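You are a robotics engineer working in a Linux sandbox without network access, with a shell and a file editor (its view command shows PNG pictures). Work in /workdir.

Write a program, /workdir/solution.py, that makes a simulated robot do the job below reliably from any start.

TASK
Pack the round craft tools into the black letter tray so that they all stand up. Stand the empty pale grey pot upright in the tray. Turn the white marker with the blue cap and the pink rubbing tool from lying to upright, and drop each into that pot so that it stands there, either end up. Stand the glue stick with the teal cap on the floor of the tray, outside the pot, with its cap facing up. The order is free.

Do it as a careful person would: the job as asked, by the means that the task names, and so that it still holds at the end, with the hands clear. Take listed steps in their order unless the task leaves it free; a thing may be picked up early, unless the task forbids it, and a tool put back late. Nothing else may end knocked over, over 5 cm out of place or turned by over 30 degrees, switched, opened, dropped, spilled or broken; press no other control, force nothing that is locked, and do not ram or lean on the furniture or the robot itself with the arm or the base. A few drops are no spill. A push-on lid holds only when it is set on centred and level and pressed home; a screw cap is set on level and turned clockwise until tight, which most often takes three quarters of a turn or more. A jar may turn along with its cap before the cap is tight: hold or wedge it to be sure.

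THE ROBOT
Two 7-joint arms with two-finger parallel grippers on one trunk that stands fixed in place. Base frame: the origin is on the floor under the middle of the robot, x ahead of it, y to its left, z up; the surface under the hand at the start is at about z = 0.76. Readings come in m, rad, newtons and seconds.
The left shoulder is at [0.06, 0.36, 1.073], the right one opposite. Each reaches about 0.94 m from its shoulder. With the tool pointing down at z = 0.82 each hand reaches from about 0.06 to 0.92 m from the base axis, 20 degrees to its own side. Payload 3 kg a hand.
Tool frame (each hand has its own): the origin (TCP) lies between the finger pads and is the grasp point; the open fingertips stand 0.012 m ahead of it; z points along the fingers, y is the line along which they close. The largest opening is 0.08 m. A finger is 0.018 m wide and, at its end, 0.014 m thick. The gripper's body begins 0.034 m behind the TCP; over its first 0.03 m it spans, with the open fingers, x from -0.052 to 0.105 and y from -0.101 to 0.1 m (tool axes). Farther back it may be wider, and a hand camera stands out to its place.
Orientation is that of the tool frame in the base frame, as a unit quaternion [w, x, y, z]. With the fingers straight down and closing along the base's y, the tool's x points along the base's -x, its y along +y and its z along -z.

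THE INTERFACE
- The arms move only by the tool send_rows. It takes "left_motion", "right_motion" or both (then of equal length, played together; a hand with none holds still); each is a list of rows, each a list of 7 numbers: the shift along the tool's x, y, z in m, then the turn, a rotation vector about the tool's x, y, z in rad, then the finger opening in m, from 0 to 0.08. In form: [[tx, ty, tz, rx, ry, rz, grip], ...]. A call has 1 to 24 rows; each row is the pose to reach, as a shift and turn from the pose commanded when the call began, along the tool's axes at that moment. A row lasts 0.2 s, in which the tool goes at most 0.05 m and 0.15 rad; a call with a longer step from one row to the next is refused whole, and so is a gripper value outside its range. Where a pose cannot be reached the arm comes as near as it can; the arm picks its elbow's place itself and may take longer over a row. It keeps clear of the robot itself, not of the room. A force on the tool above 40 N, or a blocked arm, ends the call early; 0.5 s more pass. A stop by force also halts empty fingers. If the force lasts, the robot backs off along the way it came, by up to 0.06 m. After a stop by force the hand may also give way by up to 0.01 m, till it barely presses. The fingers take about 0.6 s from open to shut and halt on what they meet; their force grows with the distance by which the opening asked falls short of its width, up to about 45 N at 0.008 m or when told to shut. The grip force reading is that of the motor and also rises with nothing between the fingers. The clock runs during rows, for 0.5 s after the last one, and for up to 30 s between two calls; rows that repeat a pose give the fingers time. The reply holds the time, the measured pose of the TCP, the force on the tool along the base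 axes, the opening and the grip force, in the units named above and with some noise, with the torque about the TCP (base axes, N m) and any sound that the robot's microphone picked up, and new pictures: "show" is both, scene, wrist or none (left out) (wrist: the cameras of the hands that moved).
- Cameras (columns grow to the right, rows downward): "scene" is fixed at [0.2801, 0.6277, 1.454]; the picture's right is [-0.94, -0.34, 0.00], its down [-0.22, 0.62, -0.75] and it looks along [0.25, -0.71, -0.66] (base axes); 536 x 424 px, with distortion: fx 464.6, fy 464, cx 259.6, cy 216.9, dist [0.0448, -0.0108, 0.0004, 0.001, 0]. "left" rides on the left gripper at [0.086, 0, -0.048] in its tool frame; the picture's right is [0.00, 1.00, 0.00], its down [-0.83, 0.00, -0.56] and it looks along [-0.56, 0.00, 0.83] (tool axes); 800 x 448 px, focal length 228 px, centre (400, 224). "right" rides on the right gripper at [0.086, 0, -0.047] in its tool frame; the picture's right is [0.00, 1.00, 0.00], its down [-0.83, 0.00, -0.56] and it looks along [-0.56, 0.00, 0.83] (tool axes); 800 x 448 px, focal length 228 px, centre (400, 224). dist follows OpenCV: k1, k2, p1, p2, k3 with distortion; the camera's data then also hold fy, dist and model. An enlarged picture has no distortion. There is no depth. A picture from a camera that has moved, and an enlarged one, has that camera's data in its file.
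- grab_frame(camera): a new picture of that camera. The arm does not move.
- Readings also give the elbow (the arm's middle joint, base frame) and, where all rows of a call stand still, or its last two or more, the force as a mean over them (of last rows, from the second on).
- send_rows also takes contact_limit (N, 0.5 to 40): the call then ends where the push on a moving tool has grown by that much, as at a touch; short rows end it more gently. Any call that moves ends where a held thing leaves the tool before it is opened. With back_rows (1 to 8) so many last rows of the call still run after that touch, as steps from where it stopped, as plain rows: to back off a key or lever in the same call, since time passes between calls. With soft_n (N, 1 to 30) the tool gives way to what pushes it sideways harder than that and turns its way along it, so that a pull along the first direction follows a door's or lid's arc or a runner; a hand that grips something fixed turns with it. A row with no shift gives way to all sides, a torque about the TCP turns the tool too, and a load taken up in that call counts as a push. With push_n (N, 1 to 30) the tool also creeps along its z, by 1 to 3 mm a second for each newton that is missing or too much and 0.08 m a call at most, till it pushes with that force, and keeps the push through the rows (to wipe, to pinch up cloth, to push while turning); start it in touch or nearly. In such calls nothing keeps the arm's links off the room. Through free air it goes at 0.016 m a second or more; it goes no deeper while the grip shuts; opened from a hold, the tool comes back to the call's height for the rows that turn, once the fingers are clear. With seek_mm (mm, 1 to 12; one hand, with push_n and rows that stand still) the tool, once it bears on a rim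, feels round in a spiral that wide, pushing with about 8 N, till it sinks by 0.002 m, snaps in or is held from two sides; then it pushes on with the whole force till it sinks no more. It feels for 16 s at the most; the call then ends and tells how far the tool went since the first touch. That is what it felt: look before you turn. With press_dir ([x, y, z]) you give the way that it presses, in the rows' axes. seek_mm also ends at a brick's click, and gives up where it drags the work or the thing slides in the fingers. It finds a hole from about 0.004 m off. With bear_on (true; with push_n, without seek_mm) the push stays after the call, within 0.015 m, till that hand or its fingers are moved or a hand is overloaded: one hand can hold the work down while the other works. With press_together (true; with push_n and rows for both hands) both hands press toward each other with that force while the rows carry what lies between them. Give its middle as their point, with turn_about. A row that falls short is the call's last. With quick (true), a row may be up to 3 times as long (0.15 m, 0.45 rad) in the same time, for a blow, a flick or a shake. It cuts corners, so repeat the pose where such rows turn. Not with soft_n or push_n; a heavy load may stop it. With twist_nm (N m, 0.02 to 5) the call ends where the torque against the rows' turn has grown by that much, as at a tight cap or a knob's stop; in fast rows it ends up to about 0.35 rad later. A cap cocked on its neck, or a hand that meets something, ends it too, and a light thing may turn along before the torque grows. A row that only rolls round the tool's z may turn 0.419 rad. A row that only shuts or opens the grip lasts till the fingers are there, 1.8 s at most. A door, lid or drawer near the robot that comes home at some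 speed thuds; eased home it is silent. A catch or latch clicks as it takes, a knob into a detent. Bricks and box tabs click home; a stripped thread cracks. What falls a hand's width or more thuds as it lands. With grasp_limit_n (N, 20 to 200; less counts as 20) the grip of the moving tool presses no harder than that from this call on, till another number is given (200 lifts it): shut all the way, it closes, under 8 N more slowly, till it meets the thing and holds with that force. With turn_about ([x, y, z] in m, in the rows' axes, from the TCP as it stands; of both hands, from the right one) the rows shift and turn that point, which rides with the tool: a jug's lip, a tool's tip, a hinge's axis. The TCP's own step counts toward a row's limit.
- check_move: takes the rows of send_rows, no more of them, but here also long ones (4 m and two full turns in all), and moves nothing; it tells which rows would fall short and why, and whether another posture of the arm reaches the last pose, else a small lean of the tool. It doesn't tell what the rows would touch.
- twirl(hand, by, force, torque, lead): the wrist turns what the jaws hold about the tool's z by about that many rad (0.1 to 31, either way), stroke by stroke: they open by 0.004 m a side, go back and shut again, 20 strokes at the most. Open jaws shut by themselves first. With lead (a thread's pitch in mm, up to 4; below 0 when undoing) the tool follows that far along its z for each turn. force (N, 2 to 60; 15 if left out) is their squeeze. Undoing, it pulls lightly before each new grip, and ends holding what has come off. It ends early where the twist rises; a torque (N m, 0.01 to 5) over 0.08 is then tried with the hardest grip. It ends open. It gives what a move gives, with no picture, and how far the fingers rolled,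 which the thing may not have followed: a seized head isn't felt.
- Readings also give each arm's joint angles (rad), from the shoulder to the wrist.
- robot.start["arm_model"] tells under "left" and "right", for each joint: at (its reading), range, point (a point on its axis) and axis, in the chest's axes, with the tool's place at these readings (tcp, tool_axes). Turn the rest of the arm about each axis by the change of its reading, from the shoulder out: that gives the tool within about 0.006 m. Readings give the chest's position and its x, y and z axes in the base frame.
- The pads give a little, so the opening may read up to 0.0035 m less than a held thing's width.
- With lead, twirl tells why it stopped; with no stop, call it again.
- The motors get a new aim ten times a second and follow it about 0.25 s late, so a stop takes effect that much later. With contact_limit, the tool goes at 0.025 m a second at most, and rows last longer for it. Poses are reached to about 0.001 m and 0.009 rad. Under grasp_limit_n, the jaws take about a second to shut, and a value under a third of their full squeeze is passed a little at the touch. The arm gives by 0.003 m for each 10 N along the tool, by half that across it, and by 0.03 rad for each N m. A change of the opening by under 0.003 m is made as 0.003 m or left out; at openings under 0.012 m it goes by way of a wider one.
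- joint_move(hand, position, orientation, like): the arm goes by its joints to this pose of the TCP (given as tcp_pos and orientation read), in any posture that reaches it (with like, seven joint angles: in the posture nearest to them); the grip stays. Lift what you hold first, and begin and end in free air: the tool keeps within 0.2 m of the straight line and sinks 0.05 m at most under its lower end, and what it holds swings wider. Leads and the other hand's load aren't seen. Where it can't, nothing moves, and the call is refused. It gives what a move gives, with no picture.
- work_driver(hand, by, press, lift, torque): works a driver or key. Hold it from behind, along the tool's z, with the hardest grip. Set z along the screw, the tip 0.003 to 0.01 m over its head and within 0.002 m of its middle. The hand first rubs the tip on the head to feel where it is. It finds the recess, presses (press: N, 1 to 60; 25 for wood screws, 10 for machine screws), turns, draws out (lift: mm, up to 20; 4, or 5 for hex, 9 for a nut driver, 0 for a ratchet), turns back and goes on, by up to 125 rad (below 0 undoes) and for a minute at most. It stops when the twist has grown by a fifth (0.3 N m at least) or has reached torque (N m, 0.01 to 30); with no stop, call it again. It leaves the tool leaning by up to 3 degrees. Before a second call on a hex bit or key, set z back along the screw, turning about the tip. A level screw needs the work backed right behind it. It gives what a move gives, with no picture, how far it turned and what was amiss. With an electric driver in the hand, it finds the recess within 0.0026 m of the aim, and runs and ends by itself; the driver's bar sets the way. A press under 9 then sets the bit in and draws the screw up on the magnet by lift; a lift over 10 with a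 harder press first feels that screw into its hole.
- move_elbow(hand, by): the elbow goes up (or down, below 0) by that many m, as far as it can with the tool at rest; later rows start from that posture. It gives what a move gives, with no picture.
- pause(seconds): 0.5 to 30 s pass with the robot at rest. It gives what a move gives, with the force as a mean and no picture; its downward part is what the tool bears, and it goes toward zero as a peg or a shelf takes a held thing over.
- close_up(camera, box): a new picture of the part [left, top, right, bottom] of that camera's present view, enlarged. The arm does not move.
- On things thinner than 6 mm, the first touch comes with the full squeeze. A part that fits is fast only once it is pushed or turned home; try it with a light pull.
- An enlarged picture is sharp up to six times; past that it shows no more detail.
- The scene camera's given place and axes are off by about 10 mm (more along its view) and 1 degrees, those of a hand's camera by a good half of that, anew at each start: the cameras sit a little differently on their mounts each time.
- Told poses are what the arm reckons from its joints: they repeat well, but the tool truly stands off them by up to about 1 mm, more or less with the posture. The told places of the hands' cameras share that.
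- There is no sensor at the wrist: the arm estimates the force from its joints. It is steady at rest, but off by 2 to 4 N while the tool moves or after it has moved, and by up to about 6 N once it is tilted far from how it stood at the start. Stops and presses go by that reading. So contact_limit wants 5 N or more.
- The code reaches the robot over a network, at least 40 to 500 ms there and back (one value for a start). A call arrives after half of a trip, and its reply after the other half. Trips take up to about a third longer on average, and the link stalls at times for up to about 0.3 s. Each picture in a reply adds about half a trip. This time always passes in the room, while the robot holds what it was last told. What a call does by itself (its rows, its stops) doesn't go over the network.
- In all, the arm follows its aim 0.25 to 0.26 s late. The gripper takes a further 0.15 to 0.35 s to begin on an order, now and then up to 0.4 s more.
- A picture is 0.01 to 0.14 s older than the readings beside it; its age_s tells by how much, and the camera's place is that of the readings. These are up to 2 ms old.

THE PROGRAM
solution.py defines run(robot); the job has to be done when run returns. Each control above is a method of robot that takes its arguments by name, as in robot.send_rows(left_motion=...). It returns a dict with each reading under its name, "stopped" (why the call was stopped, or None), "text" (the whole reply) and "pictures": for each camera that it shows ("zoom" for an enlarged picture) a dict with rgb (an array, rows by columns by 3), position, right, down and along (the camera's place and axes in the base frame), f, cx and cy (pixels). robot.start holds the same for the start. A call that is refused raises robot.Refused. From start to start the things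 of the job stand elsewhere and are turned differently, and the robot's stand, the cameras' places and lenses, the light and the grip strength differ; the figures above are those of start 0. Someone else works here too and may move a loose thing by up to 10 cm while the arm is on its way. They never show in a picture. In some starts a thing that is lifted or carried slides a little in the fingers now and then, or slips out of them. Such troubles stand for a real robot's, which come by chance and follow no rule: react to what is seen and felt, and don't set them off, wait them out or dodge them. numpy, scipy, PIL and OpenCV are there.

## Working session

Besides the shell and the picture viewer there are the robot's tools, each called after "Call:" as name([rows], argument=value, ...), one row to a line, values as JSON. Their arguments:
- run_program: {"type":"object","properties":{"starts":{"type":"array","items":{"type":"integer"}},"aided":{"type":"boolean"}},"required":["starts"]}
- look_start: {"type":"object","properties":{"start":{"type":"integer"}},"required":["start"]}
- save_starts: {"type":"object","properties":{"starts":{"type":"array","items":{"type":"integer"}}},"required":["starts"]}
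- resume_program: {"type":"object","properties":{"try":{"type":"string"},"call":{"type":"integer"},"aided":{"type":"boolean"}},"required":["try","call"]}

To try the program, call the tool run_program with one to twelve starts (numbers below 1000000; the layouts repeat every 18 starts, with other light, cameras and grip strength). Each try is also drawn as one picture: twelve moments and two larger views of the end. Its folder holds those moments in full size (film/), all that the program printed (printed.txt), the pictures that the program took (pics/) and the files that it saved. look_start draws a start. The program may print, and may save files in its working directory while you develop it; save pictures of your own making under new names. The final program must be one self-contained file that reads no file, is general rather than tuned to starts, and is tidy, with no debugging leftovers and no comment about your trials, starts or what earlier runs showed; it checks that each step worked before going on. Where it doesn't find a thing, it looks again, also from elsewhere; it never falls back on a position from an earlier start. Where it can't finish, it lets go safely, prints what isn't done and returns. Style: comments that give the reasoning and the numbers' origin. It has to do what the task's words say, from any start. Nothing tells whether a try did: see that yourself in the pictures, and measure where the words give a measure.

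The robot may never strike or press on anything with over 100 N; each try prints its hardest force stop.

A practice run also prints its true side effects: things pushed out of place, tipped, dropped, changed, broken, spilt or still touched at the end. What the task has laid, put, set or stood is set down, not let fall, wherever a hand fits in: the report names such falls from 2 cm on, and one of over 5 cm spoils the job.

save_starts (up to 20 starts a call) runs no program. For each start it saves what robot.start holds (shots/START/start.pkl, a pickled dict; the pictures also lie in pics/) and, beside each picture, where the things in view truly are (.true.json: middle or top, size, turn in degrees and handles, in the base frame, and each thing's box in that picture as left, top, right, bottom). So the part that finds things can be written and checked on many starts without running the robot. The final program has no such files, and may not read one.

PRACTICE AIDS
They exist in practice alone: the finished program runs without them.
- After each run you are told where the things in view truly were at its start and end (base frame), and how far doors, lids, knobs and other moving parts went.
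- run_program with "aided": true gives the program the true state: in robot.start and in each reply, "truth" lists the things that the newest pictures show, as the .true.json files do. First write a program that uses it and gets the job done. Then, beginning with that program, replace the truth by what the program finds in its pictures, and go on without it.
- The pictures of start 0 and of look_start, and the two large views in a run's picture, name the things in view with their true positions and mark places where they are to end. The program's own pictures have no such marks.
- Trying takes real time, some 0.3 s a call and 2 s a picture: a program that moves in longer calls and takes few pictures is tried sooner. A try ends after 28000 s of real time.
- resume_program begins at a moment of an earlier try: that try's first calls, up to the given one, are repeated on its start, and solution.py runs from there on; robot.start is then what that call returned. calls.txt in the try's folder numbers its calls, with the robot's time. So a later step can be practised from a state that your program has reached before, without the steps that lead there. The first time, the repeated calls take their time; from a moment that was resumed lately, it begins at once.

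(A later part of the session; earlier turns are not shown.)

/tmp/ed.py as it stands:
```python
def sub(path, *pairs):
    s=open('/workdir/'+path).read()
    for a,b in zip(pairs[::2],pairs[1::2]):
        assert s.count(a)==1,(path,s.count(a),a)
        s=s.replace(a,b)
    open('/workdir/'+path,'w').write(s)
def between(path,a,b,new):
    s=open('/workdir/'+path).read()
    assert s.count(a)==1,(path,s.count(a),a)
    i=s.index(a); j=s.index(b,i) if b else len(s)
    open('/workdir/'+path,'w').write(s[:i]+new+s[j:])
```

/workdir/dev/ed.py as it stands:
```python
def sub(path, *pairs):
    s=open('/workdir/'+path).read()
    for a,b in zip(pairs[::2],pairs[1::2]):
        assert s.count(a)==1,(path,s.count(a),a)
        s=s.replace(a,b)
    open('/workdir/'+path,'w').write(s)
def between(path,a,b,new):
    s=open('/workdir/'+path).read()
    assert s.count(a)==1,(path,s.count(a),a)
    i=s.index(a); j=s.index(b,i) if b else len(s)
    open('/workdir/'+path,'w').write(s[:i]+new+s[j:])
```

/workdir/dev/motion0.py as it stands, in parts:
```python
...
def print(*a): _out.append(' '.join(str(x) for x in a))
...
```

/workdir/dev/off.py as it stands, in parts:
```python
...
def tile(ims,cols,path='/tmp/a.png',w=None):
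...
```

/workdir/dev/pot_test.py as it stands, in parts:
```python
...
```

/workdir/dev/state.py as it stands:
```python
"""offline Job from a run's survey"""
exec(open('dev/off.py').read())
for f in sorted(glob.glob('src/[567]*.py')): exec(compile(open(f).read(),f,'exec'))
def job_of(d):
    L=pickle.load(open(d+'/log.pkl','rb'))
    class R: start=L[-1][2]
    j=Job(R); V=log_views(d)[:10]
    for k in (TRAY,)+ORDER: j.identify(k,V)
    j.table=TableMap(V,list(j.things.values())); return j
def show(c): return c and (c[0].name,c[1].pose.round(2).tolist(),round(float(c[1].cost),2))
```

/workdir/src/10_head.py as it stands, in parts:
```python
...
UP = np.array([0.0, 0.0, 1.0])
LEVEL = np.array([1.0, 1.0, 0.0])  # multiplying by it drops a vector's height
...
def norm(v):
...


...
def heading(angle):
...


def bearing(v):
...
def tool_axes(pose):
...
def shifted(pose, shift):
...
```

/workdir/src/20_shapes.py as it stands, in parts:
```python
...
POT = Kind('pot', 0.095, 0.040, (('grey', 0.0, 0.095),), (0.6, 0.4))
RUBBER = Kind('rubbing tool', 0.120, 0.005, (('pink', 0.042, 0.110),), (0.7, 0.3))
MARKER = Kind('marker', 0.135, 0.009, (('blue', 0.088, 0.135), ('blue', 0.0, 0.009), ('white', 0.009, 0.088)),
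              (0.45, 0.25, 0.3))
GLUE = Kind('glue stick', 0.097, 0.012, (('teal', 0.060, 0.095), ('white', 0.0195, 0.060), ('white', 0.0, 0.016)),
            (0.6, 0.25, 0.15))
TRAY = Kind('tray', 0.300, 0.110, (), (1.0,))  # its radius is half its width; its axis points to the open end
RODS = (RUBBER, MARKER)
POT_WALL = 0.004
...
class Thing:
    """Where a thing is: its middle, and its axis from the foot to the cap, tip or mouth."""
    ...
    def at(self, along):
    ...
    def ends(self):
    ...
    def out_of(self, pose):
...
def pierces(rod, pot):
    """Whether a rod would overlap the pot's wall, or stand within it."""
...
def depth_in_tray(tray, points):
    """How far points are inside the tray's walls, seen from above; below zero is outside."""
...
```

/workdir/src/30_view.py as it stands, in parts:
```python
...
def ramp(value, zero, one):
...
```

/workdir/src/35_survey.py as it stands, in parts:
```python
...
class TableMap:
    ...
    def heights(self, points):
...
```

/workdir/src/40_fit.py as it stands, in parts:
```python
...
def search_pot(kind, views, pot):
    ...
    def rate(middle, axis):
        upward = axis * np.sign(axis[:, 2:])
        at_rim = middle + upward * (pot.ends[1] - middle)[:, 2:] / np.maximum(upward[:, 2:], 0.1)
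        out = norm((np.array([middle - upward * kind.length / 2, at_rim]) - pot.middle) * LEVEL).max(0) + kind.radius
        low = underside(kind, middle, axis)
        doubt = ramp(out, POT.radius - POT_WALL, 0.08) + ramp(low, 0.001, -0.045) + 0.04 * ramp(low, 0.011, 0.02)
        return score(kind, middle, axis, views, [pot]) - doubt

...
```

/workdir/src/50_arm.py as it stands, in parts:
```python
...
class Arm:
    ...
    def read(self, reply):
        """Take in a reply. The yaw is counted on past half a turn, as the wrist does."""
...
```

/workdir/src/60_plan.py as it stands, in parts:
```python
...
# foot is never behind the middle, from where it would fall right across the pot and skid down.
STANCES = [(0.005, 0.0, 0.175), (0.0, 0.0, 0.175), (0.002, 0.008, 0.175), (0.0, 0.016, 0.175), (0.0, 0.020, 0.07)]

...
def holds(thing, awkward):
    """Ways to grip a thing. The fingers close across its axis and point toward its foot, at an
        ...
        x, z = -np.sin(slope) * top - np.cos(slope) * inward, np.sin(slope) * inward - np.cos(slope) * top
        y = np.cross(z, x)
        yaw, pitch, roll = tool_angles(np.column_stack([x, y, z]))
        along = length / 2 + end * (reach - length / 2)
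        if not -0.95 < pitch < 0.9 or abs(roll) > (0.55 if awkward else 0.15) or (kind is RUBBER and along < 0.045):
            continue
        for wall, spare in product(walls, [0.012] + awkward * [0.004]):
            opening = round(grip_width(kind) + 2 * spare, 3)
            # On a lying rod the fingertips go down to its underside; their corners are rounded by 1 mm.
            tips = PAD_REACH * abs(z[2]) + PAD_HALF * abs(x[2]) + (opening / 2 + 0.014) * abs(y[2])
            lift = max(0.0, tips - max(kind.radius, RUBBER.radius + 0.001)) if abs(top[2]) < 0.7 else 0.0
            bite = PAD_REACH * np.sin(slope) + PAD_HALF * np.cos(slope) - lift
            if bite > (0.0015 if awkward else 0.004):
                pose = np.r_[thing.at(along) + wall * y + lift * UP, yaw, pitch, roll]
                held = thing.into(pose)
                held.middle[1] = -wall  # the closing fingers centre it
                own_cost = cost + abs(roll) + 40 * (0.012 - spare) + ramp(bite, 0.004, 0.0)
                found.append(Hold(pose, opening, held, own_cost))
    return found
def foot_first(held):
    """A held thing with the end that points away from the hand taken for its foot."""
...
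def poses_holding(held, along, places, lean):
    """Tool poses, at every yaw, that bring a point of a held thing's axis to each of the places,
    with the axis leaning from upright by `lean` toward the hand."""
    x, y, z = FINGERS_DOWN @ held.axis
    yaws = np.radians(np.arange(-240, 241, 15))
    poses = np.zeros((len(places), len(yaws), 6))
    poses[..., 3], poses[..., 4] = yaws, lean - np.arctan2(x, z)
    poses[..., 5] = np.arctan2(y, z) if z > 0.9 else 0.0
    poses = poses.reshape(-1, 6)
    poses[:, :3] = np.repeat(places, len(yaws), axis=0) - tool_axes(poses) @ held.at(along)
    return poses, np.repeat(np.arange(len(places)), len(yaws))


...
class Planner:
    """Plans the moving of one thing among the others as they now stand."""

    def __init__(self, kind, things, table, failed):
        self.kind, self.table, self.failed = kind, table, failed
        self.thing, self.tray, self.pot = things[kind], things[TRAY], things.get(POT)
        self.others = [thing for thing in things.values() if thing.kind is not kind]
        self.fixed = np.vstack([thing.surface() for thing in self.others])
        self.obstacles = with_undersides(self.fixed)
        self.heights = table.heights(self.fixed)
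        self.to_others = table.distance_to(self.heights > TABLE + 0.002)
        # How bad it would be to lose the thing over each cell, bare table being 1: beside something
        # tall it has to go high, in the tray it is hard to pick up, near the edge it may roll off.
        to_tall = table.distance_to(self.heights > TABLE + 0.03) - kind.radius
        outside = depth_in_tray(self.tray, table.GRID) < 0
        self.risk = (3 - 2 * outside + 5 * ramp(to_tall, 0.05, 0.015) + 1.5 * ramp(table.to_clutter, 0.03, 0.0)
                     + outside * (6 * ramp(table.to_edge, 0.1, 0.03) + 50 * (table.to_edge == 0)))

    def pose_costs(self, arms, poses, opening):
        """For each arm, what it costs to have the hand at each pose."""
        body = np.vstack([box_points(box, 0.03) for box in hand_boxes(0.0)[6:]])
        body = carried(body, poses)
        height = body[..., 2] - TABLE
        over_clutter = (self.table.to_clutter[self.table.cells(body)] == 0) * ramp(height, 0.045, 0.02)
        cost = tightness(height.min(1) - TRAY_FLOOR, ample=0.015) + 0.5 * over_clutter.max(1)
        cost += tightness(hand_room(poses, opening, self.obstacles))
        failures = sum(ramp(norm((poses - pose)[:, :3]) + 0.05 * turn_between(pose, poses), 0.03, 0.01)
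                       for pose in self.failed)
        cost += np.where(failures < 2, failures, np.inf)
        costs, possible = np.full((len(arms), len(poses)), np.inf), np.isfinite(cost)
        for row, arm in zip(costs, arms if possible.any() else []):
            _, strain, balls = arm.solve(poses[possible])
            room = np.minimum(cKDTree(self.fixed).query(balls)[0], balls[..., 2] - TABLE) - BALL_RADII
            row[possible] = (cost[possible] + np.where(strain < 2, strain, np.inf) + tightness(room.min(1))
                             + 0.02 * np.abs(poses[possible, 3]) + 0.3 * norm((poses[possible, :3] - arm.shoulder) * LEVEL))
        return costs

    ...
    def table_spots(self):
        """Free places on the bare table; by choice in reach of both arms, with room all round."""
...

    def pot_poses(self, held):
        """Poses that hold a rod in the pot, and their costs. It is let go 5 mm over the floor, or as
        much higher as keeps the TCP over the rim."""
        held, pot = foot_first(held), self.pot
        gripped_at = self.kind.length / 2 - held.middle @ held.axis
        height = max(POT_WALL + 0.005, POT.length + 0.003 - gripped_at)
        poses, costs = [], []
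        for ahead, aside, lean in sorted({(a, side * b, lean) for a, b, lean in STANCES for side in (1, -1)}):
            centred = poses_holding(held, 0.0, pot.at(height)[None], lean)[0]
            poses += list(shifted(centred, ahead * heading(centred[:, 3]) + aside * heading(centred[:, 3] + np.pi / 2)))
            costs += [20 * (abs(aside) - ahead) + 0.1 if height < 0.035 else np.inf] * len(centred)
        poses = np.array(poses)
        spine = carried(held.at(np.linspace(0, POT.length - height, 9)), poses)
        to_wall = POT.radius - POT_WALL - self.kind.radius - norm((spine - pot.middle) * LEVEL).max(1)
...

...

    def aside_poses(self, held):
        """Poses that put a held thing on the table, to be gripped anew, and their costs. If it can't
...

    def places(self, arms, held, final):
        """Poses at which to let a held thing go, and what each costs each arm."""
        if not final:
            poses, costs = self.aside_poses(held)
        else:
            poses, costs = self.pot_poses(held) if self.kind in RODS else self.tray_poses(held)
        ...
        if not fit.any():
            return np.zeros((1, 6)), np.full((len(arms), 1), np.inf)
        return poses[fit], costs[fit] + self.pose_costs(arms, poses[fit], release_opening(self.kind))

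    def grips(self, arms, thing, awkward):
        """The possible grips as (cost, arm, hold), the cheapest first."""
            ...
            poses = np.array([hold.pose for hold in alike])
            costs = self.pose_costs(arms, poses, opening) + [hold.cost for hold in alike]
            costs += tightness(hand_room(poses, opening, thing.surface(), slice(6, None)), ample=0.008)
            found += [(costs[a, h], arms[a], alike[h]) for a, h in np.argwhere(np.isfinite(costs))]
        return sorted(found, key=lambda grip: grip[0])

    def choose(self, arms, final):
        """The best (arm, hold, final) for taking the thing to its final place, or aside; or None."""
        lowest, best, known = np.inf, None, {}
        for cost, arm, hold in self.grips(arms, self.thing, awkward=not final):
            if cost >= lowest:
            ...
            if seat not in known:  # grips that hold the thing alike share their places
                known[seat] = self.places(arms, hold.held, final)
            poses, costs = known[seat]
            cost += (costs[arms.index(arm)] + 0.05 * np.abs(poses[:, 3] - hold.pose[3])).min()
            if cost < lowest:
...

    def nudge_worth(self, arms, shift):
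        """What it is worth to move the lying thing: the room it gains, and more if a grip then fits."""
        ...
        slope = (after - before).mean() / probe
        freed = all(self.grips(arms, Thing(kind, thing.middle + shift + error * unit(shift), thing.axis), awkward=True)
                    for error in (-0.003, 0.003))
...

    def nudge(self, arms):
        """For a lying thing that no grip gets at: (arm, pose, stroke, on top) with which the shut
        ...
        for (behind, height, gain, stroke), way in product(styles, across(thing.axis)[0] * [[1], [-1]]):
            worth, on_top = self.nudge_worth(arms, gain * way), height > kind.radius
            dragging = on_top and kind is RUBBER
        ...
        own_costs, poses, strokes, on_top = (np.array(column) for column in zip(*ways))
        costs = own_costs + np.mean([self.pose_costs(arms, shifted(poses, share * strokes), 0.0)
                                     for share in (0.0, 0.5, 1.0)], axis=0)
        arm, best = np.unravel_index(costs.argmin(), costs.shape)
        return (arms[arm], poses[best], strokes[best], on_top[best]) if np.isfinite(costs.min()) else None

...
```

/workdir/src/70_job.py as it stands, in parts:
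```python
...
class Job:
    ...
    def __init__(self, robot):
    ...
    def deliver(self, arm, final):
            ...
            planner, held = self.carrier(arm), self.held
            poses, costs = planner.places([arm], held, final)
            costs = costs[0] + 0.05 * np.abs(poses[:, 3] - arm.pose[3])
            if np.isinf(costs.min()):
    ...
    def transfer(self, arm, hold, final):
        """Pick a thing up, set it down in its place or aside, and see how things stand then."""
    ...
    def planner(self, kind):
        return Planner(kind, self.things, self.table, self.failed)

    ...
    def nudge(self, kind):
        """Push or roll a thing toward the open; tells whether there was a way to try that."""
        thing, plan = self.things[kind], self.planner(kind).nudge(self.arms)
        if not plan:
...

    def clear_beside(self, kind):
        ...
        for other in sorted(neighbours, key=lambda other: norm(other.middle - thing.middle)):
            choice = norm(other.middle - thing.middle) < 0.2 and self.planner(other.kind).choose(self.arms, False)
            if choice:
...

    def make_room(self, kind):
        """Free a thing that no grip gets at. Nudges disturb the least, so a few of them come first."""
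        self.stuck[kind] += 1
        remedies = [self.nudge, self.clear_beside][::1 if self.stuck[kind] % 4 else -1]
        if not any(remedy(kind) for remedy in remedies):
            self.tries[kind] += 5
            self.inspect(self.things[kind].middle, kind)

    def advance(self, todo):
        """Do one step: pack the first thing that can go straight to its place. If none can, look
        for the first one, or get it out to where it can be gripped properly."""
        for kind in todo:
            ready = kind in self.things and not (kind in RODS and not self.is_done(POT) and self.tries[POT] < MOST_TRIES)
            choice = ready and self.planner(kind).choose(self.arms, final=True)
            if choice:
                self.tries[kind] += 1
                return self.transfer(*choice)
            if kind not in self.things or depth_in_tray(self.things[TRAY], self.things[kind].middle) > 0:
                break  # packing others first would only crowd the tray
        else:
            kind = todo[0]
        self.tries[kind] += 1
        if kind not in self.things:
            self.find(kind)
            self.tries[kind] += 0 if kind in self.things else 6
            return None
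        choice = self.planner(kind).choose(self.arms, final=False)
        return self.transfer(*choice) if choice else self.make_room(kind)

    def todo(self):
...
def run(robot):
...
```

```bash
cd /workdir && python - <<'E'
exec(open('dev/ed.py').read())
P='src/60_plan.py'
sub(P,"""    def __init__(self, kind, things, table, failed):
        self.kind, self.table, self.failed = kind, table, failed
""","""    def __init__(self, kind, things, arms, table, failed):
        self.kind, self.arms, self.table, self.failed = kind, arms, table, failed
""",
"""        self.heights = table.heights(self.fixed)
""","""        self.heights = table.heights(self.fixed)
        if self.pot in self.others:  # its mouth is no free space to pass through
            mouth = norm((table.GRID - self.pot.middle) * LEVEL) < POT.radius
            self.heights[mouth] = self.heights[mouth].clip(self.pot.ends[:, 2].max())
""",
"def pose_costs(self, arms, poses, opening):","def pose_costs(self, poses, opening):",
"np.full((len(arms), len(poses)), np.inf)","np.full((len(self.arms), len(poses)), np.inf)",
"zip(costs, arms if possible.any() else [])","zip(costs, self.arms if possible.any() else [])",
"""            # On a lying rod the fingertips go down to its underside; their corners are rounded by 1 mm.
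""","""            # On a lying rod the fingertips stop 1 mm short of its underside, but 6 mm below its axis at least.
""",
"tips - max(kind.radius, RUBBER.radius + 0.001))","tips - max(kind.radius - 0.001, 0.006))",
"def places(self, arms, held, final):","def places(self, held, final):",
"np.full((len(arms), 1), np.inf)","np.full((len(self.arms), 1), np.inf)",
"self.pose_costs(arms, poses[fit]","self.pose_costs(poses[fit]",
"def grips(self, arms, thing, awkward):","def grips(self, thing, awkward):",
"self.pose_costs(arms, poses, opening)","self.pose_costs(poses, opening)",
"arms[a], alike[h])","self.arms[a], alike[h])",
"def choose(self, arms, final):","def choose(self, final):",
"self.grips(arms, self.thing,","self.grips(self.thing,",
"self.places(arms, hold.held, final)","self.places(hold.held, final)",
"costs[arms.index(arm)]","costs[self.arms.index(arm)]",
"def nudge_worth(self, arms, shift):","def nudge_worth(self, shift):",
"self.grips(arms, Thing(","self.grips(Thing(",
"def nudge(self, arms):","def nudge(self):",
"self.nudge_worth(arms, gain","self.nudge_worth(gain",
"self.pose_costs(arms, shifted","self.pose_costs(shifted",
"return (arms[arm], poses","return (self.arms[arm], poses")
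between(P,'    def pot_poses(self, held):','        poses = np.array(poses)\n','''    def pot_poses(self, held):
        """Poses that hold a rod in the pot, and their costs. It is let go 5 mm over the floor, or as
        much higher as keeps the TCP over the rim; higher still only if the hand can't get that low."""
        held, pot = foot_first(held), self.pot
        gripped_at = self.kind.length / 2 - held.middle @ held.axis
        height = max(POT_WALL + 0.005, POT.length + 0.003 - gripped_at)
        poses, costs = [], []
        for (ahead, aside, lean), extra in product(STANCES, (0.0, 0.025)):
            centred = poses_holding(held, 0.0, pot.at(height + extra)[None], lean)[0]
            poses += list(shifted(centred, ahead * heading(centred[:, 3]) + aside * heading(centred[:, 3] + np.pi / 2)))
            costs += [20 * (abs(aside) - ahead) + 0.1 + 120 * extra if height + extra < 0.045 else np.inf] * len(centred)
''')
sub(P,"STANCES = [(0.005, 0.0, 0.175), (0.0, 0.0, 0.175), (0.002, 0.008, 0.175), (0.0, 0.016, 0.175), (0.0, 0.020, 0.07)]",
"""STANCES = [(0.005, 0.0, 0.175), (0.0, 0.0, 0.175), (0.002, 0.008, 0.175), (0.002, -0.008, 0.175),
           (0.0, 0.016, 0.175), (0.0, -0.016, 0.175), (0.0, 0.020, 0.07), (0.0, -0.020, 0.07)]
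YAW_STEP = np.radians(15)""",
"yaws = np.radians(np.arange(-240, 241, 15))","yaws = YAW_STEP * np.arange(-16, 17)")
between(P,'    def aside_poses(self, held):','    def places(','''    def resting_poses(self, held):
        """Poses that lay or stand a held thing on the table spots. With them, each one's spot and
        attitude: 0 to 23 for the direction in which the thing lies, 24 if it stands."""
        spots, kind = self.table_spots[0], self.kind
        lying, spot = poses_holding(foot_first(held), kind.length / 2, spots + kind.radius * UP, np.pi / 2)
        attitude = np.round(bearing(tool_axes(lying) @ held.axis) / YAW_STEP).astype(int) % 24
        if kind in RODS:
            return lying, (spot, attitude)
        standing = poses_holding(held, 0.0, spots, 0.0)[0]
        return np.vstack([lying, standing]), (np.tile(spot, 2), np.r_[attitude, np.full_like(spot, 24)])

    @cached_property
    def aside_costs(self):
        """What each spot and attitude costs, with the packing from there by whichever arm can do it."""
        costs = np.full((len(self.table_spots[0]), 25), 10.0)  # as if for a place from which none can
        lying, standing = (holds(Thing(self.kind, np.zeros(3), axis), awkward=False) for axis in (np.eye(3)[0], UP))
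        for hold in lying + standing[:1]:
            poses, rests = self.resting_poses(hold.held)
            onward = self.pose_costs(poses, hold.opening) + self.places(hold.held, True)[1].min(1, keepdims=True)
            np.minimum.at(costs, rests, np.where(np.abs(poses[:, 4]) < 0.9, onward.min(0) + hold.cost, np.inf))
        costs[:, :24] += 1  # what lies may roll
        return costs + self.table_spots[1][:, None]

''')
sub(P,"""            poses, costs = self.aside_poses(held)
""","""            poses, rests = self.resting_poses(held)
            costs = self.aside_costs[rests]
""")
J='src/70_job.py'
sub(J,"planner.places([arm], held, final)","planner.places(held, final)",
"costs = costs[0] + 0.05","costs = costs[self.arms.index(arm)] + 0.05",
"Planner(kind, self.things, self.table","Planner(kind, self.things, self.arms, self.table",
".nudge(self.arms)",".nudge()",".choose(self.arms, False)",".choose(final=False)",".choose(self.arms, final=False)",".choose(final=False)")
between(J,'    def advance(self, todo):','        else:\n            kind = todo[0]','''    def advance(self, todo):
        """Do one step for the first thing: pack it, look for it, or get it out to where it can be
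        gripped properly. If it is hemmed in on the table, packing the next ones may free it."""
        for kind in todo:
            if kind not in self.things:
                break
            if kind in RODS and POT in todo:
                continue
            planner, thing = self.planner(kind), self.things[kind]
            choice = planner.choose(final=True)
            if choice:
                self.tries[kind] += 1
                return self.transfer(*choice)
            if planner.grips(thing, awkward=False) or depth_in_tray(self.things[TRAY], thing.middle) > 0:
                break
''')
E
sed -i 's/choose(j.arms,/choose(/g; s/grips(j.arms,/grips(/' /tmp/t.py; cat > /tmp/t.py <<'E'
exec(open('dev/state.py').read())
j=job_of('runs/013_start73'); T=j.things
T[POT]=Thing(POT,np.array([.511,-.446,.8115]),UP)
for k in (RUBBER,MARKER,GLUE,POT):
    p=j.planner(k); t=time.time(); c=p.choose(False); print(k.name,'direct',show(p.choose(True)),'aside',show(c),time.time()-t)
    if k is RUBBER: print(np.c_[p.table_spots[0][:,:2],p.aside_costs[:,::2]].round(2))
    poses,costs=p.places(c[1].held,False); g=poses[costs[j.arms.index(c[0])].argmin()]; old=T[k]; T[k]=c[1].held.out_of(g)
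    print('  ->',g,'then',show(j.planner(k).choose(True))); T[k]=old
E
python /tmp/t.py
```

```text
rubbing tool direct ('left', [0.75, 0.07, 0.78, -2.45, 0.57, 0.0], 0.05) aside ('left', [0.75, 0.07, 0.78, -2.45, -0.07, 0.0], 0.3) 9.612751722335815
[[ 0.62 -0.02  2.29  5.89  2.75  2.16  2.17  2.19  3.21  5.92  3.52  2.33  2.49  2.17 10.19]
 [ 0.57 -0.09  2.19  2.2   2.21  2.21  2.22  2.25  2.8   5.96  3.    2.28  2.2   2.19 10.26]
 [ 0.56 -0.15  2.23  2.24  2.25  2.26  2.26  2.3   2.69  3.02  2.68  2.27  2.24  2.24 10.32]
 [ 0.48 -0.13  2.26  2.27  2.28  2.29  2.29  2.3   2.39  6.06  2.5   2.3   2.27  2.26 10.36]
 [ 0.65  0.05 11.74  6.74  6.41  6.93  2.74  2.81  4.    6.72  6.43  3.24  2.75  3.58 10.74]
 [ 0.63 -0.13  3.49  3.5   3.35  3.36  3.03  3.15  4.05  4.51  3.91  3.03  3.09  3.34 11.06]
 [ 0.64 -0.19  3.3   3.49  3.62  3.32  3.3   3.5   4.33  4.59  3.87  3.29  3.62  3.35 11.33]
 [ 0.47  0.44  7.05  7.06  7.07  7.08  7.12  7.26  8.09  4.85  4.26  5.26  7.07  7.06 11.47]]
  -> [ 0.637 -0.031  0.772 -0.262  0.     0.   ] then ('right', [0.64, -0.03, 0.77, -0.26, 0.65, 0.0], 0.05)
marker direct ('right', [0.42, 0.23, 0.78, 2.48, 0.66, -0.0], 0.05) aside ('right', [0.42, 0.23, 0.78, -3.8, 0.66, -0.0], 0.05) 17.963573455810547
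  -> [ 0.52  -0.135  0.776  0.     0.646  0.   ] then ('right', [0.52, -0.13, 0.78, 0.0, 0.65, 0.0], 0.05)
glue stick direct ('right', [0.42, 0.07, 0.84, -0.17, 0.0, 0.0], 0.0) aside ('right', [0.42, 0.07, 0.84, 1.57, -0.93, 0.0], 0.05) 6.044149398803711
  -> [ 0.515 -0.045  0.842  1.309 -0.925  0.   ] then ('right', [0.52, -0.04, 0.84, -0.3, -0.0, 0.0], 0.0)
pot direct ('right', [0.52, -0.48, 0.84, 0.35, 0.0, 0.0], 0.0) aside ('right', [0.54, -0.42, 0.84, -0.87, 0.0, 0.0], 0.0) 15.640846729278564
  -> [ 0.58  -0.053  0.841 -0.262  0.     0.   ] then ('right', [0.6, -0.11, 0.84, 1.05, 0.0, 0.0], 0.0)
```

```bash
cd /workdir && python - <<'E'
exec(open('dev/ed.py').read())
P='src/60_plan.py'
sub(P,"over the rim; higher still only if the hand can't get that low.","over the rim.",
"for (ahead, aside, lean), extra in product(STANCES, (0.0, 0.025)):","for ahead, aside, lean in STANCES:",
"pot.at(height + extra)","pot.at(height)","0.1 + 120 * extra if height + extra < 0.045","0.1 if height < 0.035",
"for hold in lying + standing[:1]:","for hold in [hold for hold in lying if hold.cost < 0.1] + standing[:1]:")
E
python /tmp/t.py | grep -v "^ \[\|^\[\["; python -c "
import cProfile,pstats
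exec(open('dev/state.py').read())
j=job_of('runs/013_start73'); j.things[POT]=Thing(POT,np.array([.511,-.446,.8115]),UP)
cProfile.run('j.planner(MARKER).choose(False)','/tmp/p'); pstats.Stats('/tmp/p').sort_stats('cumtime').print_stats(12)" | tail -16 | cut -c1-130
```

```text
rubbing tool direct None aside ('left', [0.75, 0.07, 0.78, -2.45, -0.07, 0.0], 0.3) 5.210346221923828
  -> [ 0.637 -0.031  0.772 -0.262  0.     0.   ] then ('right', [0.64, -0.03, 0.77, -0.26, 0.65, 0.0], 0.05)
marker direct ('right', [0.42, 0.23, 0.78, 2.48, 0.66, -0.0], 0.05) aside ('right', [0.42, 0.23, 0.78, -3.8, 0.66, -0.0], 0.05) 9.988183975219727
  -> [ 0.52  -0.135  0.776  0.     0.646  0.   ] then ('right', [0.52, -0.13, 0.78, 0.0, 0.65, 0.0], 0.05)
glue stick direct ('right', [0.42, 0.07, 0.84, -0.17, 0.0, 0.0], 0.0) aside ('right', [0.42, 0.07, 0.84, 1.57, -0.93, 0.0], 0.05) 3.864720106124878
  -> [ 0.515 -0.045  0.842  1.309 -0.925  0.   ] then ('right', [0.52, -0.04, 0.84, -0.3, -0.0, 0.0], 0.0)
pot direct ('right', [0.52, -0.48, 0.84, 0.35, 0.0, 0.0], 0.0) aside ('right', [0.54, -0.42, 0.84, -0.87, 0.0, 0.0], 0.0) 8.481600284576416
  -> [ 0.58  -0.053  0.841 -0.262  0.     0.   ] then ('right', [0.6, -0.11, 0.84, 1.05, 0.0, 0.0], 0.0)

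   ncalls  tottime  percall  cumtime  percall filename:lineno(function)
        1    0.000    0.000    9.882    9.882 {built-in method builtins.exec}
        1    0.000    0.000    9.882    9.882 <string>:1(<module>)
        1    0.006    0.006    9.872    9.872 src/60_plan.py:290(choose)
       57    0.287    0.005    9.550    0.168 src/60_plan.py:159(pose_costs)
    52/49    0.002    0.000    9.441    0.193 src/60_plan.py:264(places)
      112    1.403    0.013    7.390    0.066 src/50_arm.py:42(solve)
     4480    2.056    0.000    2.499    0.001 src/50_arm.py:31(forward)
       59    0.907    0.015    1.699    0.029 src/60_plan.py:31(hand_room)
        1    0.000    0.000    1.046    1.046 src/60_plan.py:252(aside_costs)
    75680    0.856    0.000    0.856    0.000 {method 'reduce' of 'numpy.ufunc' objects}
```

```bash
cd /workdir && python - <<'E'
exec(open('dev/ed.py').read())
sub('src/40_fit.py',"0.04 * ramp(low, 0.011, 0.02)","0.08 * ramp(low, 0.011, 0.02)")
sub('src/70_job.py','''        """Free a thing that no grip gets at. Nudges disturb the least, so a few of them come first."""
        self.stuck[kind] += 1
        remedies = [self.nudge, self.clear_beside][::1 if self.stuck[kind] % 4 else -1]
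        if not any(remedy(kind) for remedy in remedies):
''','''        """Free a thing that no grip gets at. Nudges disturb the least, so a few of them come first.
        Where nothing helps, as down in the pot, it may only have been seen wrongly."""
        self.stuck[kind] += 1
        remedies = [self.nudge, self.clear_beside][::1 if self.stuck[kind] % 4 else -1]
        in_pot = kind in RODS and pierces(self.things[kind], self.things[POT])
        if in_pot or not any(remedy(kind) for remedy in remedies):
''')
E
python dev/pot_test.py | sed 's/ e *[0-9]* f *[-0-9]* s[.0-9]* l *[0-9]* e/ e/g' | grep "start55\|f [1-9][0-9]"; ./build.sh dev/trace.py; rm -rf runs/00[3-9]*/pics runs/01*/pics
```

```text
012_start55 | z 0.814 e  7 f  4 s0.58 l32 | z 0.868 e  2 f 37 s0.46 l11
1694 solution.py
```

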